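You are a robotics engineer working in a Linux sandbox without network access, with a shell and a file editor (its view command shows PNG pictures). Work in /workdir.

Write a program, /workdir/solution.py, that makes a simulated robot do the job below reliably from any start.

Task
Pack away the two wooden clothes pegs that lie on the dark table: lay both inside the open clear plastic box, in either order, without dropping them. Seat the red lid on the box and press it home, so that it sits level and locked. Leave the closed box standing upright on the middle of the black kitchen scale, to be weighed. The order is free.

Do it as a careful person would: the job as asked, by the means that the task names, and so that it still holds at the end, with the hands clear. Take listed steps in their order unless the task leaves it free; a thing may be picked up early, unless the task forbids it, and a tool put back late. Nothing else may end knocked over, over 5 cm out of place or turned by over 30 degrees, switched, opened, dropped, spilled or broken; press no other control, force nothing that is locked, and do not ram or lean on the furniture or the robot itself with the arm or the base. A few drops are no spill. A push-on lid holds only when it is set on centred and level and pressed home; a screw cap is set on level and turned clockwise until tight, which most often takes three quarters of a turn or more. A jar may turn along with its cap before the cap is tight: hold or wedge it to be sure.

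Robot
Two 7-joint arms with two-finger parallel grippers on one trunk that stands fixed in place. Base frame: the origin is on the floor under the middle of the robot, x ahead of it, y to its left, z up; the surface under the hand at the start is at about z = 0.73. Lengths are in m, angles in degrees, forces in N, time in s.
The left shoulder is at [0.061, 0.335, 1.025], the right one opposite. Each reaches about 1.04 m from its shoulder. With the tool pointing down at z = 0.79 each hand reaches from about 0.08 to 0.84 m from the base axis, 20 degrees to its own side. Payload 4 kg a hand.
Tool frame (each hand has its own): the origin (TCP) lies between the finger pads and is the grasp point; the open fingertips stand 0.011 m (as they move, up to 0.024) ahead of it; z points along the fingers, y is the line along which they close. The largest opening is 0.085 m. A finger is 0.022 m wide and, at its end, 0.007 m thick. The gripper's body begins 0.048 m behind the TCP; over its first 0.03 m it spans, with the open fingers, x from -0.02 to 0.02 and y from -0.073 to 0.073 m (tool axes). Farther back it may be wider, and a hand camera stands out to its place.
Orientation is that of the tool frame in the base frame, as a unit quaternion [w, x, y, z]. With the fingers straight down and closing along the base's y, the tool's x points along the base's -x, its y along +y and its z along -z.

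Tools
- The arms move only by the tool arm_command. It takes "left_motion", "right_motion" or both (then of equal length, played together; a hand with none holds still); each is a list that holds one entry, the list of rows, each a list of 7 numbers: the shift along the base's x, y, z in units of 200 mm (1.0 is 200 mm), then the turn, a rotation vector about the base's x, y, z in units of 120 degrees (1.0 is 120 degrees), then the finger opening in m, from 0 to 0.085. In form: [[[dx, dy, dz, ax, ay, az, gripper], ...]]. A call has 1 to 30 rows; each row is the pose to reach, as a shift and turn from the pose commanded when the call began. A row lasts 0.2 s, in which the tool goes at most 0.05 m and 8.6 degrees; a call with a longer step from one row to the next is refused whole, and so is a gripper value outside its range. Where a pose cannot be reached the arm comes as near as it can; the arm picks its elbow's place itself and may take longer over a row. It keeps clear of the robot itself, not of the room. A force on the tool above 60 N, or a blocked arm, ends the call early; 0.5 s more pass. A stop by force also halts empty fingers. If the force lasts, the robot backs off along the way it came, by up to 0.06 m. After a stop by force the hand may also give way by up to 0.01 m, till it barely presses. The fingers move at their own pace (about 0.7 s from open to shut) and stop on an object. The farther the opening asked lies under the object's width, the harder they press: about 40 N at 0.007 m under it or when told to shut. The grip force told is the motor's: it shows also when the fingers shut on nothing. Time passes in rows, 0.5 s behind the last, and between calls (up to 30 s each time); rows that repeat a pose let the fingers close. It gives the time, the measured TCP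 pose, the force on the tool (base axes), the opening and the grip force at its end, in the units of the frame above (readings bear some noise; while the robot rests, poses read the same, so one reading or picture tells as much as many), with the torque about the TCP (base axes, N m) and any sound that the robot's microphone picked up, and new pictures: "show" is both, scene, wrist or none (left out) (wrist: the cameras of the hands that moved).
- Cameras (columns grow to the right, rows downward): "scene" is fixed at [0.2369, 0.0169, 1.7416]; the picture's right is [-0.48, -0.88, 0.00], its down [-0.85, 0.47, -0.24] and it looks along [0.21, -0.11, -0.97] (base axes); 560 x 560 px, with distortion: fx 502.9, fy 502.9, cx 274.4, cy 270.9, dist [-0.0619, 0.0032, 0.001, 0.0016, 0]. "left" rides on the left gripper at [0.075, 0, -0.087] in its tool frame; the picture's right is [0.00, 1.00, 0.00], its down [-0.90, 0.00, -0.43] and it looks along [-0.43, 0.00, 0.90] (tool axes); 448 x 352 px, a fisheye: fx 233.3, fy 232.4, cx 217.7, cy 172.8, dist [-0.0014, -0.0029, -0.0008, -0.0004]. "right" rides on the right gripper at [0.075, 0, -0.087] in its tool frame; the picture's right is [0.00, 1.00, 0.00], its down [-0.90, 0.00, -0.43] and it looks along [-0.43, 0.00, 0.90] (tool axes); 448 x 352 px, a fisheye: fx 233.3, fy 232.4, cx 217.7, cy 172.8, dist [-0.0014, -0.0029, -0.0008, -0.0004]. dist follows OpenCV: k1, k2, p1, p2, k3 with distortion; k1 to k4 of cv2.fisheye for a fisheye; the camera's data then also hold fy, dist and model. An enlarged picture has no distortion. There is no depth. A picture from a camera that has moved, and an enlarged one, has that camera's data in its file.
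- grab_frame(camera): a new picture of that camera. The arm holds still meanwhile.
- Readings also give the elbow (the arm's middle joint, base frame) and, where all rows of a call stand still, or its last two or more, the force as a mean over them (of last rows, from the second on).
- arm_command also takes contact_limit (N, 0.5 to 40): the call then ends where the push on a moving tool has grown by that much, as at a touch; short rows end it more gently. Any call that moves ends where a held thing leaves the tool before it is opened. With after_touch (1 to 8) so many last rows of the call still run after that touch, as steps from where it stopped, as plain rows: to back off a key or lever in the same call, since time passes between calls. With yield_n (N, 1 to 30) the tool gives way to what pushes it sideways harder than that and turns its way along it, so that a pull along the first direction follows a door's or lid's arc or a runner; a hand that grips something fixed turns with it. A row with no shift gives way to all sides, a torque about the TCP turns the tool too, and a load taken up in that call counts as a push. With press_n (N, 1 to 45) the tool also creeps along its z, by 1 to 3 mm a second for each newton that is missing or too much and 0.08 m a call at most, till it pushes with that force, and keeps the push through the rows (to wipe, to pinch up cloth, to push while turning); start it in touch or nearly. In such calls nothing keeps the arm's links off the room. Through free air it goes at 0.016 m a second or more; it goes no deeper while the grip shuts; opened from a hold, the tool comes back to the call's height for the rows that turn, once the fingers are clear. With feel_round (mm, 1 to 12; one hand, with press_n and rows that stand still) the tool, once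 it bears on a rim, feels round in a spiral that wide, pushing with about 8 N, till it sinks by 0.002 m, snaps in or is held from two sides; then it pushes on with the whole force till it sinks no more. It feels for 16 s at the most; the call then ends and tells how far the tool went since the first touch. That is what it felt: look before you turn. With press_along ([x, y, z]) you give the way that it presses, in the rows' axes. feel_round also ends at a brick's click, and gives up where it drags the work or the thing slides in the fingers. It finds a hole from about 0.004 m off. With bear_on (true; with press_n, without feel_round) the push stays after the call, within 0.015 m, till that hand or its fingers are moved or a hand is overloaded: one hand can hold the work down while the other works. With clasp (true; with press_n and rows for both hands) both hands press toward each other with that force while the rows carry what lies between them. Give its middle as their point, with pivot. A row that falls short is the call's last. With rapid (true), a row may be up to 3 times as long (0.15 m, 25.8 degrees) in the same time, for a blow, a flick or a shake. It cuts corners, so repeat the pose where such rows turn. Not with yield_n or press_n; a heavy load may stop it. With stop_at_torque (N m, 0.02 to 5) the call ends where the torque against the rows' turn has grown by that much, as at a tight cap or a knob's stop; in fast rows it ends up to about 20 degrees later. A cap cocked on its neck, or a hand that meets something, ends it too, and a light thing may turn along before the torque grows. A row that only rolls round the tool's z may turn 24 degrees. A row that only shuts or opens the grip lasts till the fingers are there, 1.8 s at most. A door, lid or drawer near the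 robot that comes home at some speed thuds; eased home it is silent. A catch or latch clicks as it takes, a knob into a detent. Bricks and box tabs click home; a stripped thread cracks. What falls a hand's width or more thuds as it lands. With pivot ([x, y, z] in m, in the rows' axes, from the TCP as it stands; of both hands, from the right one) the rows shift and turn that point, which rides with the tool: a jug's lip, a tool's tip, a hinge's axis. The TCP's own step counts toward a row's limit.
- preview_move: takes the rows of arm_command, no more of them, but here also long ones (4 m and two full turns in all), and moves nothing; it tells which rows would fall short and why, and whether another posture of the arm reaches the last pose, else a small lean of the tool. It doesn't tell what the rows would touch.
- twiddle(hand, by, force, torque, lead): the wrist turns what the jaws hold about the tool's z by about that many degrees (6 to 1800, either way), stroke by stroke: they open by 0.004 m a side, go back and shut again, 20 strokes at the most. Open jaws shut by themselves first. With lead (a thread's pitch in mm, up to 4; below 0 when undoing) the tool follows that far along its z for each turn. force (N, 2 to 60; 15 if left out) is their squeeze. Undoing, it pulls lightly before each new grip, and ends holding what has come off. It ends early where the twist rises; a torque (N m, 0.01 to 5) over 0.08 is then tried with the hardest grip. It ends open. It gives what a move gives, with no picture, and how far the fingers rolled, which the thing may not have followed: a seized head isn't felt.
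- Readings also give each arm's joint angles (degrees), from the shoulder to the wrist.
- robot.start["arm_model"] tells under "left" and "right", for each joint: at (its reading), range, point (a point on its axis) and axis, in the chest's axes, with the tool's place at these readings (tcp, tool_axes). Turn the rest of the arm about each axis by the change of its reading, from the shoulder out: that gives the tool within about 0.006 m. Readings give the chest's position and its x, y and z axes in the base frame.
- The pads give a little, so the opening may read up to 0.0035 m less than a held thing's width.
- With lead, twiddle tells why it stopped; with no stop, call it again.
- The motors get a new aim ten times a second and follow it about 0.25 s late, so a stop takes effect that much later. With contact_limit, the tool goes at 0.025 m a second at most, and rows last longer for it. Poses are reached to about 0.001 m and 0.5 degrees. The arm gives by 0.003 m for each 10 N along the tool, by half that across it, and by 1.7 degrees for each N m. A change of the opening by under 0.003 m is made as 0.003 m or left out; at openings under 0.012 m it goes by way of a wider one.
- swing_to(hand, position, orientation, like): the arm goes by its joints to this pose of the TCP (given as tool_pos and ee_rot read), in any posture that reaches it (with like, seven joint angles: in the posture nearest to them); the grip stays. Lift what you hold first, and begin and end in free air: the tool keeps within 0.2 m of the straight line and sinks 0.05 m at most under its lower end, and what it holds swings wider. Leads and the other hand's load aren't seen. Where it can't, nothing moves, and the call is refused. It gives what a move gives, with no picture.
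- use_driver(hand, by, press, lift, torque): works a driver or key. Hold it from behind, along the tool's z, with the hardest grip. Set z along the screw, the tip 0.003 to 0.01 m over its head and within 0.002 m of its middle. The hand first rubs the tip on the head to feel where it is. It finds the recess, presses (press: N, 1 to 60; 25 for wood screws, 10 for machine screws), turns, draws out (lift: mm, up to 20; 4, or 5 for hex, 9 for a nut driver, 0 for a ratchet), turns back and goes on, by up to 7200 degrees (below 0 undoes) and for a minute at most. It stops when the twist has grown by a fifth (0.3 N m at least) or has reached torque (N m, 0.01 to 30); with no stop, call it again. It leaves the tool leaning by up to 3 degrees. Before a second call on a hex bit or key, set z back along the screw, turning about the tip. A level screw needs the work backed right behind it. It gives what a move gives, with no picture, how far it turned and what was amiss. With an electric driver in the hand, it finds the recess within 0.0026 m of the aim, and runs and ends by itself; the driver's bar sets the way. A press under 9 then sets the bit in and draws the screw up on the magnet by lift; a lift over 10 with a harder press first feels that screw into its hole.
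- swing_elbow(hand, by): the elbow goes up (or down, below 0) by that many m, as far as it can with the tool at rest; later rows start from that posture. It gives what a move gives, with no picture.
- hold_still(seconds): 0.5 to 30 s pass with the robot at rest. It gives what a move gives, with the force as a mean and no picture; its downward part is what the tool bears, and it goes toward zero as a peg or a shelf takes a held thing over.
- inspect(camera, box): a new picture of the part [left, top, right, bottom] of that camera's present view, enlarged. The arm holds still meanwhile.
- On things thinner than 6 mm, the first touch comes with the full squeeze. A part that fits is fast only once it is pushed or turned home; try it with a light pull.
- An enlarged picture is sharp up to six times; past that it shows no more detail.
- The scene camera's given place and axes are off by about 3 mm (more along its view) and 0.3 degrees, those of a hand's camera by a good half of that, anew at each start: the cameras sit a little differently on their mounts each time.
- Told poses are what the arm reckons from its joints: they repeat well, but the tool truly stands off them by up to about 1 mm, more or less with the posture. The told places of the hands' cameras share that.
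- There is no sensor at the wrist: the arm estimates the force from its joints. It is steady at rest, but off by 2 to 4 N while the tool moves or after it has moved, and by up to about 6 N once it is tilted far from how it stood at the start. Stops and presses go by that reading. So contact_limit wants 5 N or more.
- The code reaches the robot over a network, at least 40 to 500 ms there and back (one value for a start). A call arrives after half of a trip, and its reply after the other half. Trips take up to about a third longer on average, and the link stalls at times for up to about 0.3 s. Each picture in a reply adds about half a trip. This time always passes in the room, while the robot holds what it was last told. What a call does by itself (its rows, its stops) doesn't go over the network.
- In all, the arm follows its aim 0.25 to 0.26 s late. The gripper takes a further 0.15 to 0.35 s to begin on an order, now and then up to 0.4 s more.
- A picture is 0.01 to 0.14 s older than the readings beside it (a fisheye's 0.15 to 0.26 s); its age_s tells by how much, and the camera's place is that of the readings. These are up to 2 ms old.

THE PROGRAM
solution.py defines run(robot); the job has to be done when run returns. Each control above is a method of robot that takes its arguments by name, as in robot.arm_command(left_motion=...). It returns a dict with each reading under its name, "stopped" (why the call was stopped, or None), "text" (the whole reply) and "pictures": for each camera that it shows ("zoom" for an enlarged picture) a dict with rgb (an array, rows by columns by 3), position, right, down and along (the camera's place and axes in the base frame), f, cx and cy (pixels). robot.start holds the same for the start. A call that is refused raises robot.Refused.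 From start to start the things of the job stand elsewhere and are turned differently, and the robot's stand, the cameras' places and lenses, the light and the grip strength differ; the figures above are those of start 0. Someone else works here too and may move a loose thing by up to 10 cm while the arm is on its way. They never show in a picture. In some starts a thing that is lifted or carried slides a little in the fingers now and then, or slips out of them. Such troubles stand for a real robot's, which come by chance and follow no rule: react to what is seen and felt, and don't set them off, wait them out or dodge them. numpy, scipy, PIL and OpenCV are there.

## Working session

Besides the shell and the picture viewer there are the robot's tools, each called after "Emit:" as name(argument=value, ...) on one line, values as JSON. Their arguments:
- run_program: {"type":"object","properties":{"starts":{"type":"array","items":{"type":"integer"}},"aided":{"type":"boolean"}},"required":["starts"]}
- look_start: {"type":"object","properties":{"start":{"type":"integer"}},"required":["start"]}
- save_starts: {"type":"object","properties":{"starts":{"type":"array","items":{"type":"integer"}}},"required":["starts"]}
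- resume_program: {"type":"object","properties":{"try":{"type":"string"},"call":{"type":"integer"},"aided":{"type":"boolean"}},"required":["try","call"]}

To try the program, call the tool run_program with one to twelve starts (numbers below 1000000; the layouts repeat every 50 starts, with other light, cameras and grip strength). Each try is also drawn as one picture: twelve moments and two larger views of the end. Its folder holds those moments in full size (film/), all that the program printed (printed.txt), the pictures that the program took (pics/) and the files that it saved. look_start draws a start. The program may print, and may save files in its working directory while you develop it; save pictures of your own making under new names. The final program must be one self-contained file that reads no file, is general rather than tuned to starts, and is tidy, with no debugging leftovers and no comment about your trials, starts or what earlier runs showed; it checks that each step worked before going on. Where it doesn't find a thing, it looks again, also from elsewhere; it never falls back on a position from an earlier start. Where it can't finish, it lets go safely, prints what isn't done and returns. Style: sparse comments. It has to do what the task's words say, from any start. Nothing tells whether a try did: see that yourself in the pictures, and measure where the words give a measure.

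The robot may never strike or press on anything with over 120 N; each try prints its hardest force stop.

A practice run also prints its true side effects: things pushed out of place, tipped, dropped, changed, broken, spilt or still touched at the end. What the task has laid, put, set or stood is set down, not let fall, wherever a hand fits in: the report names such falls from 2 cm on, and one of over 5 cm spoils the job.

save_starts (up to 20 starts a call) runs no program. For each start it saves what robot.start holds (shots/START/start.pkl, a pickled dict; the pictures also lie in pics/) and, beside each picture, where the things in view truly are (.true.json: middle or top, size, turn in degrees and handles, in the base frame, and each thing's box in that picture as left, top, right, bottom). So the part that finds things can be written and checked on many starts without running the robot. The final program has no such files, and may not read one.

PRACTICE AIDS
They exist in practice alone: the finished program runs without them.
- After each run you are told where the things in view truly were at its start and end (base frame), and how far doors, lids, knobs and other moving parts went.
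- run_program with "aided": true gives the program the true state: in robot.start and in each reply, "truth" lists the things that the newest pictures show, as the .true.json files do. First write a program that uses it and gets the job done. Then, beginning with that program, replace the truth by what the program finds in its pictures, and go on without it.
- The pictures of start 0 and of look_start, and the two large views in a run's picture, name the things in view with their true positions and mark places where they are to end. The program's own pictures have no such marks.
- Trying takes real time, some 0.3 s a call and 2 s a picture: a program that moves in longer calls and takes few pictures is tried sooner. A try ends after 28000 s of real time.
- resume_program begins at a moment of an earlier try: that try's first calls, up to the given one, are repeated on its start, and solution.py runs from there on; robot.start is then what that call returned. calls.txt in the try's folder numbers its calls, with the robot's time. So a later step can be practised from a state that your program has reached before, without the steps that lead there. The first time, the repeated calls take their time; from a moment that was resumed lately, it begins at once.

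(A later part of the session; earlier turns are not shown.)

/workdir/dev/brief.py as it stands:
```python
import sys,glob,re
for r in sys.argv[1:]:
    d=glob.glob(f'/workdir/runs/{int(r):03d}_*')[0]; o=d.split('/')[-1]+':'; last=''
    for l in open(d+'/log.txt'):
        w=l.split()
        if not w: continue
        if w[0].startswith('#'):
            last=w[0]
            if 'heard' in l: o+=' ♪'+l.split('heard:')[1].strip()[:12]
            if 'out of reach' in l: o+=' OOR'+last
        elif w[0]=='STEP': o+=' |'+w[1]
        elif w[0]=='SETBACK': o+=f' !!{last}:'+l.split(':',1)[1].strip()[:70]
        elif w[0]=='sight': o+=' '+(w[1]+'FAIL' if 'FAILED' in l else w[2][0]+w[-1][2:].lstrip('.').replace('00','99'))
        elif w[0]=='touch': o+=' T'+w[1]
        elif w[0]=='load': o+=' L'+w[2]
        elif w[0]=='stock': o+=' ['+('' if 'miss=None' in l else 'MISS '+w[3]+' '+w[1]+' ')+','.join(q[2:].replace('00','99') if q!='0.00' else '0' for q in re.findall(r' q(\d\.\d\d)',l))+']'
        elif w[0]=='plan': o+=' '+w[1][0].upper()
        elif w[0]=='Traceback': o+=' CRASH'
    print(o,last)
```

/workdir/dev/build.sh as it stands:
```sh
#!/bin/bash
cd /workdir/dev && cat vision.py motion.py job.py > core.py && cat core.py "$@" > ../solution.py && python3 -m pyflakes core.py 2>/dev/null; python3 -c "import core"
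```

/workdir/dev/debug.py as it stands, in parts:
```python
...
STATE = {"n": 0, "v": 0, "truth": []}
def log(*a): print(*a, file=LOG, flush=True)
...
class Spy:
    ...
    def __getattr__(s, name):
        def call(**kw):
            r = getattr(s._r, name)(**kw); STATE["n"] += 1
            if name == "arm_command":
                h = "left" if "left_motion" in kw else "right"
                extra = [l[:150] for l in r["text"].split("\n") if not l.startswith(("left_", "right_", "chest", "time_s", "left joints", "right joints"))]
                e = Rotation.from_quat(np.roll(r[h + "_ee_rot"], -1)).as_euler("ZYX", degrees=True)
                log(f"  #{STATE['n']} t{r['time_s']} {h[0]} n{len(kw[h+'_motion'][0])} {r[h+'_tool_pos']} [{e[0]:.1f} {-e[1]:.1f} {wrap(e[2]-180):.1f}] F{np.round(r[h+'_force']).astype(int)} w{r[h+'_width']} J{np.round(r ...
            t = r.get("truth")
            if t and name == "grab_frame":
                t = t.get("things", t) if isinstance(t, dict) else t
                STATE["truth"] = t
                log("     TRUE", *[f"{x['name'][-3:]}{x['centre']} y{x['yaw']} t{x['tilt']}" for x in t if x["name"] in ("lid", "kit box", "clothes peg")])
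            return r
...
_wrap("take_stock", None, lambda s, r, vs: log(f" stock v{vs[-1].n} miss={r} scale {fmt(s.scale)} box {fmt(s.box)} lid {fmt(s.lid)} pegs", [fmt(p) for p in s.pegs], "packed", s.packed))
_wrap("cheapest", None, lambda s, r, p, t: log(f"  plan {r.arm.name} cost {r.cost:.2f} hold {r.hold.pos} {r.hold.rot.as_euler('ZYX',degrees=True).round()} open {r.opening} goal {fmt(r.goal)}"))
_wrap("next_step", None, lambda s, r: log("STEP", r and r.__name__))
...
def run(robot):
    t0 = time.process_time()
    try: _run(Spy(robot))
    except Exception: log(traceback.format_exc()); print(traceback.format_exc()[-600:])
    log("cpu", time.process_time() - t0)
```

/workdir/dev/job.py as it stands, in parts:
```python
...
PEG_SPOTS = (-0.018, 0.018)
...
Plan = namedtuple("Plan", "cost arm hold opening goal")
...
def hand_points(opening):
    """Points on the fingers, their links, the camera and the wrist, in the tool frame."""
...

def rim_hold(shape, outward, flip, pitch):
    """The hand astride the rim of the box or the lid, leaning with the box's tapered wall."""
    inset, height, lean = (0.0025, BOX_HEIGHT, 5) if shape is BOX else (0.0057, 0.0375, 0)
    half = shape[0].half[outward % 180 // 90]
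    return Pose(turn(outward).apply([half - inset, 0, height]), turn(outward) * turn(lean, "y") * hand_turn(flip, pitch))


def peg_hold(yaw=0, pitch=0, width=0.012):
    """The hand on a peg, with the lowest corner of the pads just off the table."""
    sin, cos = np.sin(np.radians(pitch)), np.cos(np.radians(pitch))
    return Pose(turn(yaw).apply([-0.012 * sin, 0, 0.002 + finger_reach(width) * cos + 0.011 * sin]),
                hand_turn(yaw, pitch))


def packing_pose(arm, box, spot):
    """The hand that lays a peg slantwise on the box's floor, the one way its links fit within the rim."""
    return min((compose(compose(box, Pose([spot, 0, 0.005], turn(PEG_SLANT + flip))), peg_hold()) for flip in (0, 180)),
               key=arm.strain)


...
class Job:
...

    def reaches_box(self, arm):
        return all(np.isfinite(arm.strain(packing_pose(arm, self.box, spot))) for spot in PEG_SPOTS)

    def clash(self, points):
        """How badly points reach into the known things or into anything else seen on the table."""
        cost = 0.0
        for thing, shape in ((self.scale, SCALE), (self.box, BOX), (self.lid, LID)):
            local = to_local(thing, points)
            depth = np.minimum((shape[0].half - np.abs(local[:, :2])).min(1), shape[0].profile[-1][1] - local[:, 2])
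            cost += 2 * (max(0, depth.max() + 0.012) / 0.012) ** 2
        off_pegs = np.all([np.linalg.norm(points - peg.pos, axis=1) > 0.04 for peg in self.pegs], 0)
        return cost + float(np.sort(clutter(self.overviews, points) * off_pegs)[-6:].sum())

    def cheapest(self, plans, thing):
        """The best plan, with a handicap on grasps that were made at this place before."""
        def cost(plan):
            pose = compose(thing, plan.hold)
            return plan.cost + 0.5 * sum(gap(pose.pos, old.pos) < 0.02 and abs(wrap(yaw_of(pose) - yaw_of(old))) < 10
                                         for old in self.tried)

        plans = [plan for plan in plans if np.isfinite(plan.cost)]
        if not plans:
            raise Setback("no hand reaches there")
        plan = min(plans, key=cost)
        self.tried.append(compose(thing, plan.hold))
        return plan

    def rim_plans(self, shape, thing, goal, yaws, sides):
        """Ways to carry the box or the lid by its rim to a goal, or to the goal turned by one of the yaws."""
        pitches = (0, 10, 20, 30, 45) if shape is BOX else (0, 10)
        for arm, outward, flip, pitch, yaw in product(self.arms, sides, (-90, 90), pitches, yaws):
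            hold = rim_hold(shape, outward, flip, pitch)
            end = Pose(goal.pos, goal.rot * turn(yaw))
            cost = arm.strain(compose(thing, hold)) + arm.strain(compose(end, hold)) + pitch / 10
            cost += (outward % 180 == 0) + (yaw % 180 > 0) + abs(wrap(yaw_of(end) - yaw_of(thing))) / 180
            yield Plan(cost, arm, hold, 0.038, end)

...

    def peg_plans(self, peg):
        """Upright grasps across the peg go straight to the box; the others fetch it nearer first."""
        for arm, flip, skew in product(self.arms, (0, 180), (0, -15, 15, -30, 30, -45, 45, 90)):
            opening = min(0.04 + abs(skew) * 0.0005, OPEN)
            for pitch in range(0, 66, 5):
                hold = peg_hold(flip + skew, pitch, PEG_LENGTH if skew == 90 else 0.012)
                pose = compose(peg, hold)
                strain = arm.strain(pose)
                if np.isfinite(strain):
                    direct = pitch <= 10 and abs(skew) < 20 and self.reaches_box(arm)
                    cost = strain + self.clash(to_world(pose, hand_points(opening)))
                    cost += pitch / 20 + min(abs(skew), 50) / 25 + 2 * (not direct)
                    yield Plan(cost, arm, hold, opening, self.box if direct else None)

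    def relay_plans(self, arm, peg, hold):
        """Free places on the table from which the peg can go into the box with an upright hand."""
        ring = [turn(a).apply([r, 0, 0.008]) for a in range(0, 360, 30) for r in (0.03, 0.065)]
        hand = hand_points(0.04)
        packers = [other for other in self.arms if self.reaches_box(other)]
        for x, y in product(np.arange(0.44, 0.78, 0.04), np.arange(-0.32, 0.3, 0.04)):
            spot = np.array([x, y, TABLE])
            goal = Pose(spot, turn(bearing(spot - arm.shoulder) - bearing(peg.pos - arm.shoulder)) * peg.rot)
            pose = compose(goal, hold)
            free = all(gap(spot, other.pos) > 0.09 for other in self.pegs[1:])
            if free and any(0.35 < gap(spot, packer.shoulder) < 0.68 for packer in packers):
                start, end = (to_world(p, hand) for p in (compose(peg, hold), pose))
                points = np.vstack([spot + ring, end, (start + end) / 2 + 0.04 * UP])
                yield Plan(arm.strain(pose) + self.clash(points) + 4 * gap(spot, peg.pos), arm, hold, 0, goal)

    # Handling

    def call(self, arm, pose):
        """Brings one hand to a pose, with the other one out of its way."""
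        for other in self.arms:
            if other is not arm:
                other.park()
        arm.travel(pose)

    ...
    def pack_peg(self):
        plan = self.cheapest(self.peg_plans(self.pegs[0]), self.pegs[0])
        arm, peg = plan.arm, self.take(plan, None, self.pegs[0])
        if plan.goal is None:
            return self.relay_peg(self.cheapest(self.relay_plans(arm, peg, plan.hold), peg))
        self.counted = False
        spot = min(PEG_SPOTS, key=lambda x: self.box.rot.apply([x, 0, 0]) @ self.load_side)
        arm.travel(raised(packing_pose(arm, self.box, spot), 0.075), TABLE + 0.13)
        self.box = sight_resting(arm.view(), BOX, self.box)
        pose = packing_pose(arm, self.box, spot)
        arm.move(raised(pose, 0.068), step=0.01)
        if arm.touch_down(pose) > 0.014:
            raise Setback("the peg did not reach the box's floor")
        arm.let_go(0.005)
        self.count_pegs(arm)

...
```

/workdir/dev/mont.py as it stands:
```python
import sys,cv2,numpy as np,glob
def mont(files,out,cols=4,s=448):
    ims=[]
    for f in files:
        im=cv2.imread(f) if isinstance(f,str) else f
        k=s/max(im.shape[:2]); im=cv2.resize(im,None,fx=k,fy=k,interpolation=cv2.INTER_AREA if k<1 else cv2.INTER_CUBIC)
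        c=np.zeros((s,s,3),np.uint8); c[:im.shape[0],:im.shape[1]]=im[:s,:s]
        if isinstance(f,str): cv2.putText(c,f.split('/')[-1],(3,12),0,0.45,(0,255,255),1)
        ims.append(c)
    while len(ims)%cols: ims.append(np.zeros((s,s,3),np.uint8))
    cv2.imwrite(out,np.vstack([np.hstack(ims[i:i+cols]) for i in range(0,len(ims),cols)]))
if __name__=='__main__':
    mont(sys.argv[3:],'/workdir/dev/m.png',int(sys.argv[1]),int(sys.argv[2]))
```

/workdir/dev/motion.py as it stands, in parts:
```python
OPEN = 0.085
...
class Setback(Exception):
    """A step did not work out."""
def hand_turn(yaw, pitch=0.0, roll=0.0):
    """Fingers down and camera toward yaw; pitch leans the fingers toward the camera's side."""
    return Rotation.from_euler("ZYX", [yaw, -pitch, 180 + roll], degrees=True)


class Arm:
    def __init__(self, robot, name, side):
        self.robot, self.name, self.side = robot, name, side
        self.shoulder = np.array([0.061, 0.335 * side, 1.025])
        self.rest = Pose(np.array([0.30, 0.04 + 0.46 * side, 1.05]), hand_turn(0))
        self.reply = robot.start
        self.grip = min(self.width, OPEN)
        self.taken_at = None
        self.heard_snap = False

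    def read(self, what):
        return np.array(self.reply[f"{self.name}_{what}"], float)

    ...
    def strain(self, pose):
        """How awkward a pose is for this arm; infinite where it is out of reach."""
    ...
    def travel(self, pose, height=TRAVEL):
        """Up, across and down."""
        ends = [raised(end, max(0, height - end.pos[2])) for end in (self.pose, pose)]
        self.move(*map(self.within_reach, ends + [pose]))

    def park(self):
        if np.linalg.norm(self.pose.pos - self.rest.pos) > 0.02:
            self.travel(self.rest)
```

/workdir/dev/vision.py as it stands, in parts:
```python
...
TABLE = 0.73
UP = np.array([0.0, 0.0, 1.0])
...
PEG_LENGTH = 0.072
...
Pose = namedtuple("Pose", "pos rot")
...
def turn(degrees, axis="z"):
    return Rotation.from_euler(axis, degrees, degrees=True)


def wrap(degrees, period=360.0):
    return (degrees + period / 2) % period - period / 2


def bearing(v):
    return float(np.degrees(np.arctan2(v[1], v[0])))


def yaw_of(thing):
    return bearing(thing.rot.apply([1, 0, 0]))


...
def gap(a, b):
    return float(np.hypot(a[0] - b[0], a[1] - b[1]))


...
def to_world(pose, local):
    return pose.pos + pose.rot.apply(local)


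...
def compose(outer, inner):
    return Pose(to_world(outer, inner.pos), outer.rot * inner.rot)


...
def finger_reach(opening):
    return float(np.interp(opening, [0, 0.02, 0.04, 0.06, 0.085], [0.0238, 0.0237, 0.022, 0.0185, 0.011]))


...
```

```bash
cd /workdir/dev && sed -i "s|^for r in sys.argv\[1:\]:|for d in [d for r in sys.argv[1:] for d in sorted(glob.glob(f'/workdir/runs/{int(r):03d}_*'))]:|; s|    d=glob.glob(f'/workdir/runs/{int(r):03d}_\*')\[0\]; o=|    o=|" brief.py && sed -i "s|^def rundir(r):.*|def rundir(r): r=str(r).split('/'); return glob.glob(f'/workdir/runs/{int(r[0]):03d}_start'+(r[1] if len(r)>1 else '*'))[0]|" lv.py && python3 brief.py 12; grep -B7 -m2 SETBACK ../runs/012_start1/log.txt | grep -v TRUE | tr -s ' ' | cut -c1-200; grep plan ../runs/012_start1/log.txt | tr -s ' '| cut -c1-80; grep -A22 -m1 "STEP pack_peg" ../runs/012_start26/log.txt | grep -v TRUE | tr -s ' ' | cut -c1-130
```

```text
012_start1: [74,98,96,89,88] |place_box s71 R b99 b93 b86 b76 T2.0 [72,77,93,90,88] |pack_peg R p99 p98 p89 b99 T-1.0 b97 L1.08 [72,83,96,87] |pack_peg R p99 p96 !!#57:the right hand met something [73,85,97,88] |pack_peg R p97 p97 !!#67:the right hand met something [73,83,93,87] |pack_peg R p98 p97 !!#77:the right hand met something [71,82,96,87] |pack_peg R p99 p99 !!#87:the right hand met something #88
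012_start26: [92,99,99,92,78] |place_box s77 R b95 b90 b89 b67 T1.4 [90,96,99,91,77] |pack_peg L p98 p94 p89 L T3.7 [91,96,99,83,80] |pack_peg R p91 p97 p95 b99 T-1.1 b93 L1.06 [91,97,99,80] |pack_peg L p98 p95 p99 L T0.5 [89,97,99,77] |pack_peg R p99 p97 p94 b92 T-1.4 b91 L2.00 [90,95,99] |seat_lid L l99 l99 T0.1 l99 l79 b94 T2.6 [84,99] |press_lid l99 l99 T0.3 ♪snap [81,99] |None #142
 #51 t108.4 r n12 [0.3557, -0.0857, 0.8657] [15.1 -0.2 -0.3] F[ 0 -1 0] w0.0405 J[-102 -37 -118 112 -40 56 18]
 sight v16 peg [ 0.3592 -0.0858 0.73 ] y14.4 t0.0 q0.99
 #54 t113.7 r n16 [0.359, -0.0852, 0.7899] [14.5 -0.2 -0.3] F[-1 0 1] w0.0405 J[-109 -45 -127 116 -50 46 26]
 sight v17 peg [ 0.3591 -0.0863 0.73 ] y14.7 t0.0 q0.96
 #57 t118.0 r n12 [0.3591, -0.0856, 0.7642] [14.6 0.3 0.3] F[-2 0 2] w0.0407 J[-111 -47 -131 117 -56 42 31] stopped in row 12 (right hand): the force on the tool changed by as much as was asked; the c
SETBACK <run_path>.Setback: the right hand met something
--
 #61 t128.6 r n13 [0.3561, -0.084, 0.8654] [14.5 0.1 -0.2] F[-1 0 0] w0.0405 J[-102 -37 -118 112 -40 56 18]
 sight v19 peg [ 0.3589 -0.0862 0.73 ] y14.6 t0.0 q0.97
 #64 t133.7 r n16 [0.3585, -0.0869, 0.7903] [14.8 -0.3 -0.2] F[-2 1 0] w0.0405 J[-108 -45 -126 116 -51 47 28]
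 sight v20 peg [ 0.3591 -0.0862 0.73 ] y14.8 t0.0 q0.97
 #67 t138.0 r n12 [0.3592, -0.0867, 0.7641] [14.9 -0.2 0.0] F[0 1 0] w0.0405 J[-111 -48 -130 117 -55 44 31] stopped in row 11 (right hand): the force on the tool changed by as much as was asked; the c
SETBACK <run_path>.Setback: the right hand met something
 plan right cost 0.41 hold [-0. -0.0425 0.061 ] [ -0. 0. -175.] open 0.038 goal 
 plan right cost 1.96 hold [0. 0. 0.0257] [180. 0. 180.] open 0.04 goal [0.4182 
 plan right cost 2.17 hold [0. 0. 0.0257] [ 0. 0. 180.] open 0.04 goal [0.4185 0
 plan right cost 2.19 hold [0. 0. 0.0257] [ 0. 0. 180.] open 0.04 goal [0.4187 0
 plan right cost 2.19 hold [0. 0. 0.0257] [ 0. 0. 180.] open 0.04 goal [0.4186 0
 plan right cost 3.88 hold [0. 0. 0.0257] [-15. 0. 180.] open 0.0475 goal [0.418
STEP pack_peg
 plan left cost 8.92 hold [0. 0.0109 0.0183] [ -90. -65. -180.] open 0.08499999999999999 goal None
 #28 t66.7 l n22 [0.9737, 0.0833, 0.9301] [5.3 65.1 0.4] F[ 2 -1 3] w0.0851 J[ 35 73 40 41 12 17 -56]
 #29 t68.0 l n2 [0.9737, 0.0828, 0.8571] [5.8 64.8 -0.1] F[ 2 -2 2] w0.0851 J[ 36 80 45 41 10 13 -62]
 sight v10 peg [0.9859 0.0882 0.73 ] y96.2 t0.0 q0.98
 #32 t74.0 l n16 [0.9751, 0.0854, 0.7835] [6.1 65.0 0.1] F[ 4 -1 3] w0.0851 J[ 36 89 52 37 8 12 -70]
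 sight v11 peg [0.9862 0.0886 0.73 ] y95.8 t0.0 q0.94
 #35 t78.5 l n12 [0.9762, 0.086, 0.7522] [5.7 64.6 0.2] F[3 0 7] w0.0851 J[ 35 92 54 33 7 12 -72]
 sight v12 peg [0.9861 0.0886 0.73 ] y95.7 t0.0 q0.89
 #38 t82.1 l n3 [0.976, 0.086, 0.7524] [5.5 64.8 0.3] F[ 4 -1 8] w0.072 J[ 35 92 54 33 7 12 -72]
 plan left cost 2.73 hold [0. 0.0109 0.0183] [ -90. -65. -180.] open 0 goal [ 0.68 -0.12 0.73] y74.4 t0.0
 #39 t87.4 l n22 [0.6688, -0.1155, 0.7841] [-15.1 65.5 -0.2] F[ 4 -1 1] w0.0715 J[ 82 83 62 94 1 -22 -74]
 #40 t90.1 l n10 [0.6691, -0.1181, 0.7563] [-16.0 65.1 0.5] F[ 3 -1 2] w0.0715 J[ 82 87 61 92 -2 -22 -74]
 #41 t92.3 l n16 [0.6696, -0.1176, 0.752] [-15.4 64.7 -0.2] F[2 0 4] w0.0715 J[ 81 87 61 92 -2 -22 -74] stopped in row 8 (left han
 touch 3.7 z=0.752
 #42 t93.9 l n3 [0.6696, -0.1176, 0.752] [-15.4 64.7 -0.2] F[3 0 3] w0.0851 J[ 81 87 61 92 -2 -22 -74]
 #43 t95.3 l n4 [0.6696, -0.1169, 0.8219] [-15.3 64.5 -0.2] F[ 2 -1 0] w0.0851 J[ 81 76 60 95 4 -21 -71]
 #44 t101.2 l n22 [0.3014, 0.4998, 1.0493] [0.0 0.3 0.0] F[1 1 2] w0.0851 J[ 18 -4 51 108 3 74 32]
 #45 t102.8 l n1 [0.2981, 0.5001, 1.0502] [-0.0 -0.1 -0.3] F[1 1 1] w0.0851 J[ 17 -4 51 108 3 74 33]
```

```bash
cd /workdir/dev && python3 lv.py 2 700 12/1:17,26; grep -B1 SETBACK ../runs/012_start1/log.txt | grep "#" | tr -s ' ' | cut -c1-330 | tail -2
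```

```text
 #77 t157.8 r n12 [0.3596, -0.0868, 0.7642] [15.1 -0.1 0.0] F[ 0 -2 -1] w0.0405 J[-110 -48 -129 117 -56 44 32] stopped in row 12 (right hand): the force on the tool changed by as much as was asked; the commanded pose now lies on the row's line, as far along as 
 #87 t177.6 r n12 [0.3597, -0.0859, 0.7634] [0.2 -0.1 0.1] F[-1 0 1] w0.0475 J[-108 -50 -125 117 -59 47 19] stopped in row 12 (right hand): the force on the tool changed by as much as was asked; the commanded pose now lies on the row's line, as far along as 
```

View /workdir/dev/m.png

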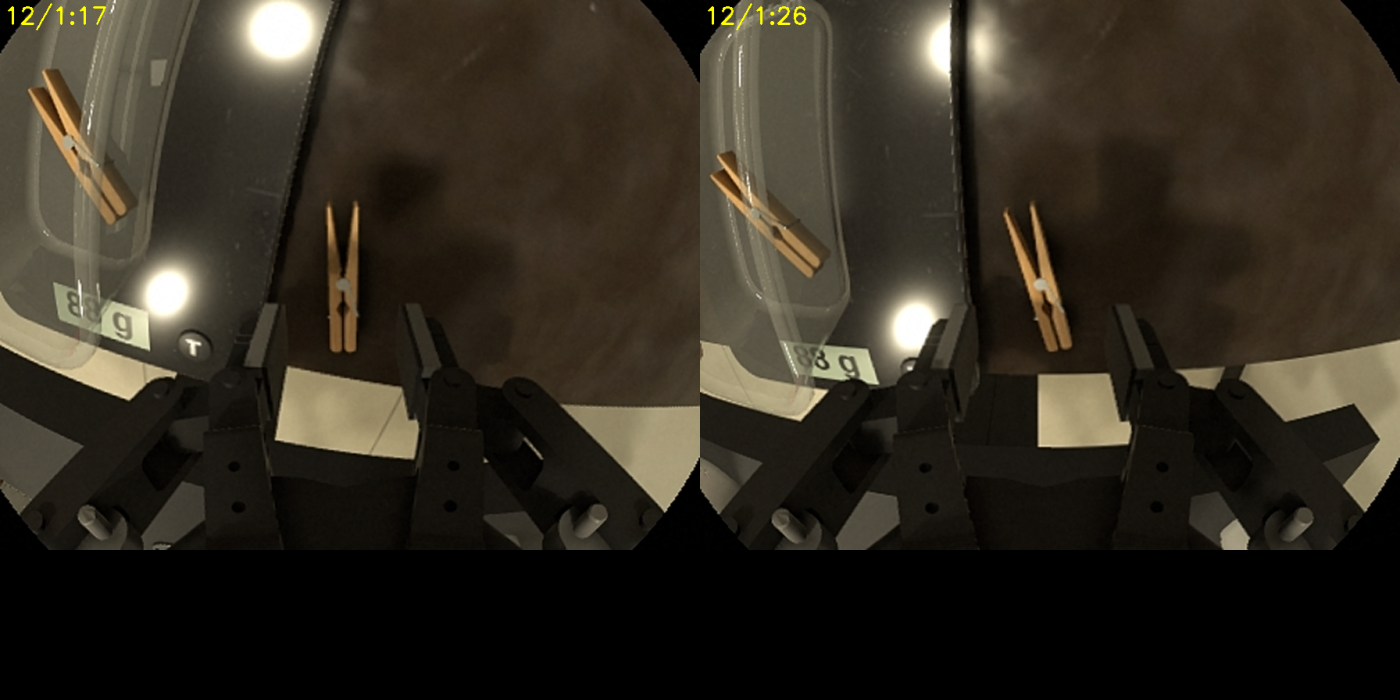

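```bash
cd /workdir/dev && python3 - <<'E'
s=open('job.py').read()
a=s.index('def peg_hold('); b=s.index('def packing_pose')
s=s[:a]+'''def peg_hold(yaw=0, pitch=0, shift=0.0, width=0.012):
    """The hand on a peg, with the lowest corner of the pads just off the table."""
    sin, cos = np.sin(np.radians(pitch)), np.cos(np.radians(pitch))
    height = 0.002 + finger_reach(width) * cos + 0.011 * sin + 0.004 * sin ** 8
    return Pose(turn(yaw).apply([shift - 0.012 * sin, 0, height]), hand_turn(yaw, pitch))


'''+s[b:]
a=s.index('    def cheapest('); b=s.index('    def rim_plans')
s=s[:a]+'''    def cheapest(self, plans, thing, sweep=None):
        """The best plan, counting what its sweep runs into and how often that grasp was made at this place."""
        chosen, least = None, np.inf
        for plan in sorted(plans, key=lambda p: p.cost):
            if plan.cost >= least:
                break
            pose = compose(thing, plan.hold)
            cost = plan.cost + (self.clash(sweep(thing, plan)) if sweep else 0)
            cost += sum(gap(pose.pos, old.pos) < 0.015 and abs(wrap(yaw_of(pose) - yaw_of(old))) < 10 for old in self.tried)
            if cost < least:
                chosen, least = plan, cost
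        if chosen is None:
            raise Setback("no hand reaches there")
        self.tried.append(compose(thing, chosen.hold))
        return chosen

'''+s[b:]
a=s.index('    def peg_plans('); b=s.index('    # Handling')
s=s[:a]+'''    def peg_plans(self, peg):
        """Upright grasps across the peg's middle go straight to the box; the others fetch it nearer first."""
        packers = self.packers()
        for arm, flip, skew, pitch, end in product(self.arms, (0, 180), (0, -15, 15, -30, 30, -45, 45, 90),
                                                   range(0, 66, 5), (0, -1, 1)):
            width, shift = (PEG_LENGTH, 0.008) if skew == 90 else (0.012, 0.02)
            hold = peg_hold(flip + skew, pitch, end * shift, width)
            direct = pitch <= 10 and abs(skew) < 20 and not end and arm in packers
            cost = arm.strain(compose(peg, hold)) + pitch / 20 + (pitch / 55) ** 8 + min(abs(skew), 50) / 25
            for room, care in ((0.04, 0), (0.024, 0.5)):
                yield Plan(cost + care + abs(end) + 2 * (not direct), arm, hold,
                           min(room + abs(skew) * 0.0007, OPEN), self.box if direct else None)

    def relay_plans(self, arm, peg, hold):
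        """Free places on the table from which the peg can go into the box with an upright hand."""
        packers = self.packers()
        for x, y in product(np.arange(0.44, 0.78, 0.04), np.arange(-0.32, 0.3, 0.04)):
            spot = np.array([x, y, TABLE])
            goal = Pose(spot, turn(bearing(spot - arm.shoulder) - bearing(peg.pos - arm.shoulder)) * peg.rot)
            free = all(gap(spot, other.pos) > 0.09 for other in self.pegs[1:])
            if free and any(0.35 < gap(spot, packer.shoulder) < 0.68 for packer in packers):
                yield Plan(arm.strain(compose(goal, hold)) + 4 * gap(spot, peg.pos), arm, hold, arm.width + 0.02, goal)

'''+s[b:]
s=s.replace('''    def reaches_box(self, arm):
        return all(np.isfinite(arm.strain(packing_pose(arm, self.box, spot))) for spot in PEG_SPOTS)
''','''    def packers(self):
        return [arm for arm in self.arms
                if all(np.isfinite(arm.strain(packing_pose(arm, self.box, spot))) for spot in PEG_SPOTS)]
''')
s=s.replace('''def rim_hold(''','''def grasp_sweep(thing, plan):
    return to_world(compose(thing, plan.hold), hand_points(plan.opening))


def relay_sweep(peg, plan):
    """The hand halfway and at the goal, and the room round the goal for the next grasp."""
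    ring = [turn(a).apply([r, 0, 0.008]) for a in range(0, 360, 30) for r in (0.03, 0.065)]
    start, end = grasp_sweep(peg, plan), grasp_sweep(plan.goal, plan)
    return np.vstack([plan.goal.pos + ring, end, (start + end) / 2 + 0.04 * UP])


def rim_hold(''')
s=s.replace('cost += 2 * (max(0, depth.max()','cost += 4 * (max(0, depth.max()')
s=s.replace('self.cheapest(self.peg_plans(self.pegs[0]), self.pegs[0])','self.cheapest(self.peg_plans(self.pegs[0]), self.pegs[0], grasp_sweep)')
s=s.replace('self.relay_plans(arm, peg, plan.hold), peg))','self.relay_plans(arm, peg, plan.hold), peg, relay_sweep))')
open('job.py','w').write(s)
s=open('motion.py').read()
s=s.replace('np.array([0.30, 0.04 + 0.46 * side, 1.05])','np.array([0.35, 0.04 + 0.47 * side, 1.05])')
s=s.replace('''            self.travel(self.rest)
''','''            self.travel(self.rest)
            with suppress(self.robot.Refused):
                self.reply = self.robot.swing_elbow(hand=self.name, by=0.2)
''')
open('motion.py','w').write(s)
s=open('debug.py').read()
s=s.replace('''J{np.round(r[h+'_joint angles']).astype(int)}", *extra)''','''J{np.round(r[h+'_joint angles']).astype(int)} E{np.round(r[h+'_elbow'],2)}", *extra)
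            if name == "swing_elbow":
                h = kw["hand"]; log(f"  #{STATE['n']} t{r['time_s']} {h[0]} elbow {r[h+'_tool_pos']} J{np.round(r[h+'_joint angles']).astype(int)} E{np.round(r[h+'_elbow'],2)}", r["stopped"])''')
s=s.replace('''extra = [l[:150] for''','''extra = [l.replace("the force on the tool changed by as much as was asked; the commanded pose now lies on the row's line, as far along as", "TOUCH")[:150] for''')
open('debug.py','w').write(s)
E
./build.sh debug.py
```

```text
(no output)
```

Emit:
run_program(starts=[1,2,11,16], aided=true)

```text
start 1: the program ran to its end; ended at 86 s after 43 calls; force stops 0; side effects: none; picture: runs/013_start1/film.png
truly, at the start (base frame, m): clothes peg middle [0.36, -0.086, 0.735], turned -165.0 degrees; kit box middle [0.569, -0.237, 0.76], turned 43.0 degrees; clothes peg middle [0.581, -0.375, 0.735], turned -76.0 degrees; kitchen scale pan top [0.42, 0.03, 0.748], turned -90.0 degrees; kitchen scale middle [0.402, 0.03, 0.739], turned -90.0 degrees; kitchen scale tare button middle [0.316, -0.025, 0.749], slid to -0.0 (shut 0.0, open 0.002); white spray button middle [0.612, -0.455, 0.839], slid to -0.0 (shut 0.0, open 0.005); white spray head middle [0.612, -0.455, 0.807], turned 70.0 degrees; lid middle [0.36, 0.23, 0.738], turned 180.0 degrees; white-topped spray bottle middle [0.612, -0.455, 0.777], turned 70.0 degrees; pink spray button middle [0.682, -0.482, 0.837], slid to -0.0 (shut 0.0, open 0.005); dip tube of the white head middle [0.612, -0.451, 0.756], turned to -0.1 degrees (shut -32.0, open 32.0); pink spray head middle [0.682, -0.482, 0.805], turned -140.0 degrees; purple spray button middle [0.739, -0.473, 0.837], slid to -0.0 (shut 0.0, open 0.005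); blue spray button middle [0.522, 0.35, 0.837], slid to -0.0 (shut 0.0, open 0.005); pink-topped spray bottle middle [0.682, -0.482, 0.776], turned -140.0 degrees
truly, at the end (base frame, m): clothes peg middle [0.36, -0.086, 0.735], turned -165.0 degrees; kit box middle [0.42, 0.029, 0.778], turned 0.0 degrees; clothes peg middle [0.581, -0.375, 0.735], turned -76.0 degrees; kitchen scale pan top [0.42, 0.03, 0.748], turned -90.0 degrees; blue spray button middle [0.522, 0.35, 0.837], slid to -0.0 (shut 0.0, open 0.005); blue spray head middle [0.522, 0.35, 0.805], turned 0.0 degrees; white spray button middle [0.612, -0.455, 0.839], slid to -0.0 (shut 0.0, open 0.005); white spray head middle [0.612, -0.455, 0.807], turned 70.0 degrees; blue-topped spray bottle middle [0.522, 0.35, 0.776], turned 0.0 degrees; green spray button middle [0.632, 0.37, 0.839], slid to -0.0 (shut 0.0, open 0.005); white-topped spray bottle middle [0.612, -0.455, 0.777], turned 70.0 degrees; green spray head middle [0.632, 0.37, 0.807], turned -120.0 degrees; dip tube of the white head middle [0.612, -0.451, 0.756], turned to -0.1 degrees (shut -32.0, open 32.0); pink spray button middle [0.682, -0.482, 0.837], slid to -0.0 (shut 0.0, open 0.005); pink spray head middle [0.682, -0.482, 0.805], turned -140.0 degrees; lid middle [0.36, 0.23, 0.738], turned 180.0 degrees
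truly, parts that move: kitchen scale tare button slides from 0 (shut) to 2 (open) mm: -0 at the start, -0 to -0 on the way, -0 at the end; white spray button slides from 0 (shut) to 5 (open) mm: -0 at the start, -0 to -0 on the way, -0 at the end; pink spray button slides from 0 (shut) to 5 (open) mm: -0 at the start, -0 to -0 on the way, -0 at the end; dip tube of the white head turns from -32 (shut) to 32 (open) degrees: -0.1 at the start, -0.1 to -0.1 on the way, -0.1 at the end; purple spray button slides from 0 (shut) to 5 (open) mm: -0 at the start, -0 to -0 on the way, -0 at the end; blue spray button slides from 0 (shut) to 5 (open) mm: -0 at the start, -0 to -0 on the way, -0 at the end; green spray button slides from 0 (shut) to 5 (open) mm: -0 at the start, -0 to -0 on the way, -0 at the end; dip tube of the green head turns from -32 (shut) to 32 (open) degrees: -0.1 at the start, -0.1 to -0.1 on the way, -0.1 at the end
Setback: a thing is not where it was
recent call last):
  File "solution.py", line 998, in run
    try: _run(Spy(robot))
         ~~~~^^^^^^^^^^^^
  File "solution.py", line 927, in run
    print("Done." if job.finish() else "Not done.")
                     ~~~~~~~~~~^^
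  File "solution.py", line 915, in finish
    step()
    ~~~~^^
  File "solution.py", line 824, in pack_peg
    plan = self.cheapest(self.peg_plans(self.pegs[0]), self.pegs[0], grasp_sweep)
  File "solution.py", line 969, in g
    if after: after(s, r, *a, **k)
              ~~~~~^^^^^^^^^^^^^^^
TypeError: <lambda>() takes 4 positional arguments but 5 were given

start 2: the program ran to its end; ended at 67 s after 31 calls; force stops 0; side effects: none; picture: runs/013_start2/film.png
truly, at the start (base frame, m): clothes peg middle [0.943, -0.024, 0.735], turned 114.0 degrees; kit box middle [0.361, -0.28, 0.76], turned -58.0 degrees; clothes peg middle [0.717, -0.006, 0.735], turned 87.0 degrees; kitchen scale pan top [0.528, -0.02, 0.748], turned -90.0 degrees; white spray button middle [0.562, -0.505, 0.839], slid to -0.0 (shut 0.0, open 0.005); kitchen scale middle [0.51, -0.02, 0.739], turned -90.0 degrees; white spray head middle [0.562, -0.505, 0.807], turned 70.0 degrees; kitchen scale tare button middle [0.424, -0.075, 0.749], slid to -0.0 (shut 0.0, open 0.002); blue spray button middle [0.63, 0.3, 0.837], slid to -0.0 (shut 0.0, open 0.005); lid middle [0.31, 0.18, 0.738], turned 180.0 degrees; blue spray head middle [0.63, 0.3, 0.805], turned 0.0 degrees; pink spray button middle [0.632, -0.532, 0.837], slid to -0.0 (shut 0.0, open 0.005); white-topped spray bottle middle [0.562, -0.505, 0.777], turned 70.0 degrees; pink spray head middle [0.632, -0.532, 0.805], turned -140.0 degrees; dip tube of the white head middle [0.562, -0.501, 0.756], turned to -0.1 degrees (shut -32.0, open 32.0); blue-topped spray bottle middle [0.63, 0.3, 0.776], turned 0.0 degrees
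truly, at the end (base frame, m): clothes peg middle [0.943, -0.024, 0.735], turned 114.0 degrees; kit box middle [0.527, -0.019, 0.778], turned 0.0 degrees; clothes peg middle [0.717, -0.006, 0.735], turned 87.0 degrees; kitchen scale pan top [0.528, -0.02, 0.748], turned -90.0 degrees; white spray button middle [0.562, -0.505, 0.839], slid to -0.0 (shut 0.0, open 0.005); white spray head middle [0.562, -0.505, 0.807], turned 70.0 degrees; white-topped spray bottle middle [0.562, -0.505, 0.777], turned 70.0 degrees; pink spray button middle [0.632, -0.532, 0.837], slid to -0.0 (shut 0.0, open 0.005); dip tube of the white head middle [0.562, -0.501, 0.756], turned to -0.1 degrees (shut -32.0, open 32.0); pink spray head middle [0.632, -0.532, 0.805], turned -140.0 degrees; sponge middle [0.59, 0.47, 0.746]; blue spray button middle [0.63, 0.3, 0.837], slid to -0.0 (shut 0.0, open 0.005); purple spray button middle [0.689, -0.523, 0.837], slid to -0.0 (shut 0.0, open 0.005); pink-topped spray bottle middle [0.632, -0.532, 0.776], turned -140.0 degrees; blue spray head middle [0.63, 0.3, 0.805], turned 0.0 degrees; purple spray head middle [0.689, -0.523, 0.805], turned -30.0 degrees
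truly, parts that move: white spray button slides from 0 (shut) to 5 (open) mm: -0 at the start, -0 to -0 on the way, -0 at the end; kitchen scale tare button slides from 0 (shut) to 2 (open) mm: -0 at the start, -0 to -0 on the way, -0 at the end; blue spray button slides from 0 (shut) to 5 (open) mm: -0 at the start, -0 to -0 on the way, -0 at the end; pink spray button slides from 0 (shut) to 5 (open) mm: -0 at the start, -0 to -0 on the way, -0 at the end; dip tube of the white head turns from -32 (shut) to 32 (open) degrees: -0.1 at the start, -0.1 to -0.1 on the way, -0.1 at the end; purple spray button slides from 0 (shut) to 5 (open) mm: -0 at the start, -0 to -0 on the way, -0 at the end; green spray button slides from 0 (shut) to 5 (open) mm: -0 at the start, -0 to -0 on the way, -0 at the end
recent call last):
  File "solution.py", line 998, in run
    try: _run(Spy(robot))
         ~~~~^^^^^^^^^^^^
  File "solution.py", line 927, in run
    print("Done." if job.finish() else "Not done.")
                     ~~~~~~~~~~^^
  File "solution.py", line 915, in finish
    step()
    ~~~~^^
  File "solution.py", line 824, in pack_peg
    plan = self.cheapest(self.peg_plans(self.pegs[0]), self.pegs[0], grasp_sweep)
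  File "solution.py", line 969, in g
    if after: after(s, r, *a, **k)
              ~~~~~^^^^^^^^^^^^^^^
TypeError: <lambda>() takes 4 positional arguments but 5 were given

start 11: the program ran to its end; ended at 74 s after 31 calls; force stops 0; side effects: none; picture: runs/013_start11/film.png
truly, at the start (base frame, m): clothes peg middle [0.965, 0.117, 0.735], turned 167.0 degrees; kit box middle [0.797, -0.182, 0.76], turned -77.0 degrees; clothes peg middle [0.675, -0.147, 0.735], turned 156.0 degrees; kitchen scale pan top [0.568, 0.127, 0.748], turned -90.0 degrees; kitchen scale middle [0.55, 0.127, 0.739], turned -90.0 degrees; kitchen scale tare button middle [0.464, 0.072, 0.749], slid to -0.0 (shut 0.0, open 0.002); white spray button middle [0.662, -0.405, 0.839], slid to -0.0 (shut 0.0, open 0.005); lid middle [0.41, 0.28, 0.738], turned 180.0 degrees; white spray head middle [0.662, -0.405, 0.807], turned 70.0 degrees; white-topped spray bottle middle [0.662, -0.405, 0.777], turned 70.0 degrees; blue spray button middle [0.67, 0.447, 0.837], slid to -0.0 (shut 0.0, open 0.005); dip tube of the white head middle [0.662, -0.401, 0.756], turned to -0.1 degrees (shut -32.0, open 32.0); pink spray button middle [0.732, -0.432, 0.837], slid to -0.0 (shut 0.0, open 0.005); blue spray head middle [0.67, 0.447, 0.805], turned 0.0 degrees; pink spray head middle [0.732, -0.432, 0.805], turned -140.0 degrees; blue-topped spray bottle middle [0.67, 0.447, 0.776], turned 0.0 degrees
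truly, at the end (base frame, m): clothes peg middle [0.965, 0.117, 0.735], turned 167.0 degrees; kit box middle [0.567, 0.128, 0.778], turned -1.0 degrees; clothes peg middle [0.675, -0.147, 0.735], turned 156.0 degrees; kitchen scale pan top [0.568, 0.127, 0.748], turned -90.0 degrees; white spray button middle [0.662, -0.405, 0.839], slid to -0.0 (shut 0.0, open 0.005); white spray head middle [0.662, -0.405, 0.807], turned 70.0 degrees; blue spray button middle [0.67, 0.447, 0.837], slid to -0.0 (shut 0.0, open 0.005); lid middle [0.41, 0.28, 0.738], turned 180.0 degrees; blue spray head middle [0.67, 0.447, 0.805], turned 0.0 degrees; white-topped spray bottle middle [0.662, -0.405, 0.777], turned 70.0 degrees; dip tube of the white head middle [0.662, -0.401, 0.756], turned to -0.1 degrees (shut -32.0, open 32.0); blue-topped spray bottle middle [0.67, 0.447, 0.776], turned 0.0 degrees; pink spray button middle [0.732, -0.432, 0.837], slid to -0.0 (shut 0.0, open 0.005); pink spray head middle [0.732, -0.432, 0.805], turned -140.0 degrees
truly, parts that move: kitchen scale tare button slides from 0 (shut) to 2 (open) mm: -0 at the start, -0 to -0 on the way, -0 at the end; white spray button slides from 0 (shut) to 5 (open) mm: -0 at the start, -0 to -0 on the way, -0 at the end; blue spray button slides from 0 (shut) to 5 (open) mm: -0 at the start, -0 to -0 on the way, -0 at the end; dip tube of the white head turns from -32 (shut) to 32 (open) degrees: -0.1 at the start, -0.1 to -0.1 on the way, -0.1 at the end; pink spray button slides from 0 (shut) to 5 (open) mm: -0 at the start, -0 to -0 on the way, -0 at the end; purple spray button slides from 0 (shut) to 5 (open) mm: -0 at the start, -0 to -0 on the way, -0 at the end; green spray button slides from 0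 (shut) to 5 (open) mm: -0 at the start, -0 to -0 on the way, -0 at the end; flip lid of the solution bottle turns from 0 (shut) to 150 (open) degrees: -0 at the start, -0 to -0 on the way, -0 at the end
recent call last):
  File "solution.py", line 998, in run
    try: _run(Spy(robot))
         ~~~~^^^^^^^^^^^^
  File "solution.py", line 927, in run
    print("Done." if job.finish() else "Not done.")
                     ~~~~~~~~~~^^
  File "solution.py", line 915, in finish
    step()
    ~~~~^^
  File "solution.py", line 824, in pack_peg
    plan = self.cheapest(self.peg_plans(self.pegs[0]), self.pegs[0], grasp_sweep)
  File "solution.py", line 969, in g
    if after: after(s, r, *a, **k)
              ~~~~~^^^^^^^^^^^^^^^
TypeError: <lambda>() takes 4 positional arguments but 5 were given

start 16: the program ran to its end; ended at 65 s after 30 calls; force stops 0; side effects: none; picture: runs/013_start16/film.png
truly, at the start (base frame, m): clothes peg middle [0.912, -0.155, 0.735], turned -48.0 degrees; kit box middle [0.573, -0.223, 0.76], turned 86.0 degrees; clothes peg middle [0.585, -0.408, 0.735], turned -68.0 degrees; kitchen scale pan top [0.505, -0.02, 0.748], turned -90.0 degrees; white spray button middle [0.562, -0.505, 0.839], slid to -0.0 (shut 0.0, open 0.005); white spray head middle [0.562, -0.505, 0.807], turned 70.0 degrees; kitchen scale middle [0.487, -0.02, 0.739], turned -90.0 degrees; kitchen scale tare button middle [0.401, -0.075, 0.749], slid to -0.0 (shut 0.0, open 0.002); blue spray button middle [0.607, 0.3, 0.837], slid to -0.0 (shut 0.0, open 0.005); blue spray head middle [0.607, 0.3, 0.805], turned 0.0 degrees; lid middle [0.31, 0.18, 0.738], turned 180.0 degrees; pink spray button middle [0.632, -0.532, 0.837],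 slid to -0.0 (shut 0.0, open 0.005); white-topped spray bottle middle [0.562, -0.505, 0.777], turned 70.0 degrees; dip tube of the white head middle [0.562, -0.501, 0.756], turned to -0.1 degrees (shut -32.0, open 32.0); pink spray head middle [0.632, -0.532, 0.805], turned -140.0 degrees; purple spray button middle [0.689, -0.523, 0.837], slid to -0.0 (shut 0.0, open 0.005)
truly, at the end (base frame, m): clothes peg middle [0.912, -0.155, 0.735], turned -48.0 degrees; kit box middle [0.506, -0.026, 0.778], turned -1.0 degrees; clothes peg middle [0.585, -0.408, 0.735], turned -68.0 degrees; kitchen scale pan top [0.505, -0.02, 0.748], turned -90.0 degrees; white spray button middle [0.562, -0.505, 0.839], slid to -0.0 (shut 0.0, open 0.005); white spray head middle [0.562, -0.505, 0.807], turned 70.0 degrees; white-topped spray bottle middle [0.562, -0.505, 0.777], turned 70.0 degrees; pink spray button middle [0.632, -0.532, 0.837], slid to -0.0 (shut 0.0, open 0.005); dip tube of the white head middle [0.562, -0.501, 0.756], turned to -0.1 degrees (shut -32.0, open 32.0); pink spray head middle [0.632, -0.532, 0.805], turned -140.0 degrees; sponge middle [0.59, 0.47, 0.746]; blue spray button middle [0.607, 0.3, 0.837], slid to -0.0 (shut 0.0, open 0.005); blue spray head middle [0.607, 0.3, 0.805], turned 0.0 degrees; purple spray button middle [0.689, -0.523, 0.837], slid to -0.0 (shut 0.0, open 0.005); pink-topped spray bottle middle [0.632, -0.532, 0.776], turned -140.0 degrees; purple spray head middle [0.689, -0.523, 0.805], turned -30.0 degrees
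truly, parts that move: white spray button slides from 0 (shut) to 5 (open) mm: -0 at the start, -0 to -0 on the way, -0 at the end; kitchen scale tare button slides from 0 (shut) to 2 (open) mm: -0 at the start, -0 to -0 on the way, -0 at the end; blue spray button slides from 0 (shut) to 5 (open) mm: -0 at the start, -0 to -0 on the way, -0 at the end; pink spray button slides from 0 (shut) to 5 (open) mm: -0 at the start, -0 to -0 on the way, -0 at the end; dip tube of the white head turns from -32 (shut) to 32 (open) degrees: -0.1 at the start, -0.1 to -0.1 on the way, -0.1 at the end; purple spray button slides from 0 (shut) to 5 (open) mm: -0 at the start, -0 to -0 on the way, -0 at the end; green spray button slides from 0 (shut) to 5 (open) mm: -0 at the start, -0 to -0 on the way, -0 at the end
recent call last):
  File "solution.py", line 998, in run
    try: _run(Spy(robot))
         ~~~~^^^^^^^^^^^^
  File "solution.py", line 927, in run
    print("Done." if job.finish() else "Not done.")
                     ~~~~~~~~~~^^
  File "solution.py", line 915, in finish
    step()
    ~~~~^^
  File "solution.py", line 824, in pack_peg
    plan = self.cheapest(self.peg_plans(self.pegs[0]), self.pegs[0], grasp_sweep)
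  File "solution.py", line 969, in g
    if after: after(s, r, *a, **k)
              ~~~~~^^^^^^^^^^^^^^^
TypeError: <lambda>() takes 4 positional arguments but 5 were given
```

```bash
cd /workdir/dev && sed -i 's/lambda s, r, p, t: log(f"  plan/lambda s, r, *a: log(f"  plan/; s/print(traceback.format_exc()\[-600:\])/print(traceback.format_exc()[-100:])/' debug.py && python3 brief.py 13; grep -B14 -m1 SETBACK ../runs/013_start1/log.txt | tr -s ' ' | cut -c1-170; grep -h elbow ../runs/013_start1/log.txt -B1 | tr -s ' ' | cut -c1-150 | tail -5;  grep -h -B1 -A6 "sight v8" ../runs/013_start16/log.txt | tr -s ' ' | cut -c1-150
```

```text
013_start1: [71,99,89,90,87] |place_box s73 R b99 v6FAIL !!#14:a thing is not where it was [72,99,94,89,88] |place_box s76 R b99 b93 b89 b75 T1.7 [73,80,96,90,86] |pack_peg CRASH = #42
013_start11: [79,99,99,90,86] |place_box s74 R b99 b99 b89 b74 T2.0 [77,97,99,88,87] |pack_peg CRASH = #30
013_start16: [75,99,91,90,88] |place_box s57 R b99 b98 b90 b72 T-6.0 [74,90,98,90,88] |pack_peg CRASH = #29
013_start2: [64,99,99,83,70] |place_box s66 R b99 b99 b89 b78 T-5.4 [59,87,99,78,70] |pack_peg CRASH = #30
 TRUE peg[0.36, -0.086, 0.735] y-165.0 t0 box[0.569, -0.237, 0.76] y43.0 t0 peg[0.581, -0.375, 0.735] y-76.0 t0 lid[0.36, 0.23, 0.738] y180.0 t0
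 stock v3 miss=None scale [0.4119 0.0278 0.73 ] y-0.0 t0.0 q0.71 box [ 0.5768 -0.2371 0.73 ] y43.2 t0.0 q0.99 lid [0.3714 0.2265 0.73 ] y-0.6 t0.0 q0.89 pegs ['[ 0.5883 -
STEP place_box
 #8 t24.2 r n15 [0.4113, -0.0016, 0.9297] [90.0 -0.4 -0.1] F[-1 0 0] w0.0851 J[ 9 44 -62 88 40 72 13] E[ 0.35 -0.29 1.33]
 TRUE peg[0.36, -0.086, 0.735] y-165.0 t0 box[0.569, -0.237, 0.76] y43.0 t0 peg[0.581, -0.375, 0.735] y-76.0 t0 lid[0.36, 0.23, 0.738] y180.0 t0
 sight v4 scale [0.4017 0.0313 0.73 ] y-0.1 t0.0 q0.73
 plan right cost 0.41 hold [-0. -0.0425 0.061 ] [ -0. 0. -175.] open 0.038 goal [0.4197 0.0313 0.748 ] y-0.1 t0.0
 #11 t30.0 r n11 [0.6069, -0.2683, 0.9006] [43.4 0.4 5.0] F[-1 2 -1] w0.0385 J[-20 52 -52 72 35 75 14] E[ 0.37 -0.45 1.29]
 TRUE peg[0.36, -0.086, 0.735] y-165.0 t0 box[0.569, -0.237, 0.76] y43.0 t0 peg[0.581, -0.375, 0.735] y-76.0 t0
 sight v5 box [ 0.5688 -0.2358 0.7269] y43.0 t0.8 q0.99
 => [ 0.5695 -0.2362 0.7272] y42.9 t0.0 q1.00
 #14 t35.3 r n16 [0.5979, -0.2678, 0.8257] [43.0 -0.2 5.1] F[-1 0 1] w0.0385 J[-19 56 -48 78 37 66 11] E[ 0.38 -0.45 1.26]
 TRUE peg[0.36, -0.086, 0.735] y-165.0 t0 box[0.509, -0.246, 0.76] y41.0 t0 peg[0.581, -0.375, 0.735] y-76.0 t0
 sight v6 box FAILED from [ 0.5695 -0.2362 0.73 ] y42.9 t0.0 q1.00
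SETBACK <run_path>.Setback: a thing is not where it was
 #18 t41.1 r n12 [0.3493, -0.4297, 1.0496] [-0.3 -0.1 -0.2] F[0 2 1] w0.0385 J[-72 3 -55 104 3 74 16] E[ 0.06 -0.35 1.44]
 #19 t42.1 r elbow [0.3498, -0.4299, 1.0495] J[-72 4 -55 104 3 74 16] E[ 0.06 -0.35 1.44] None
--
 #41 t85.3 r n14 [0.3504, -0.4296, 1.0501] [0.2 -0.5 -0.1] F[-1 0 -1] w0.0268 J[-48 2 -30 104 1 74 18] E[ 0.06 -0.34 1.45]
 #42 t86.3 r elbow [0.3503, -0.43, 1.0502] J[-48 2 -30 104 1 75 18] E[ 0.06 -0.34 1.44] None
 TRUE peg[0.912, -0.155, 0.735] y-48.0 t0 box[0.508, -0.027, 0.793] y-1.0 t2 peg[0.585, -0.408, 0.735] y-68.0 t0 lid[0.31, 0.18, 0.738] y180.0 t0
 sight v8 box [ 0.5046 -0.0271 0.7583] y-0.6 t2.1 q0.72
 => [ 0.5057 -0.0246 0.7559] y-1.3 t0.0 q0.74
 #24 t52.5 r n1 [0.503, -0.0672, 0.8288] [-0.8 -0.1 4.6] F[3 2 0] w0.0072 J[ 6 46 -37 91 29 50 -54] E[ 0.36 -0.3 1.32]
 #25 t57.1 r n19 [0.5027, -0.0672, 0.811] [-0.9 -0.0 4.9] F[0 1 1] w0.0072 J[ 6 48 -38 92 31 48 -55] E[ 0.37 -0.31 1.31] stopped in row 19 (right hand
 touch -6.0 z=0.811
 #26 t58.8 r n3 [0.5017, -0.0677, 0.8111] [-0.8 -0.4 4.6] F[1 2 1] w0.0267 J[ 6 48 -38 92 31 49 -55] E[ 0.37 -0.3 1.31]
 #27 t60.4 r n4 [0.5021, -0.0677, 0.8807] [-0.8 -0.4 4.6] F[2 1 1] w0.0267 J[ 4 42 -40 88 26 58 -51] E[ 0.34 -0.32 1.34]
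```

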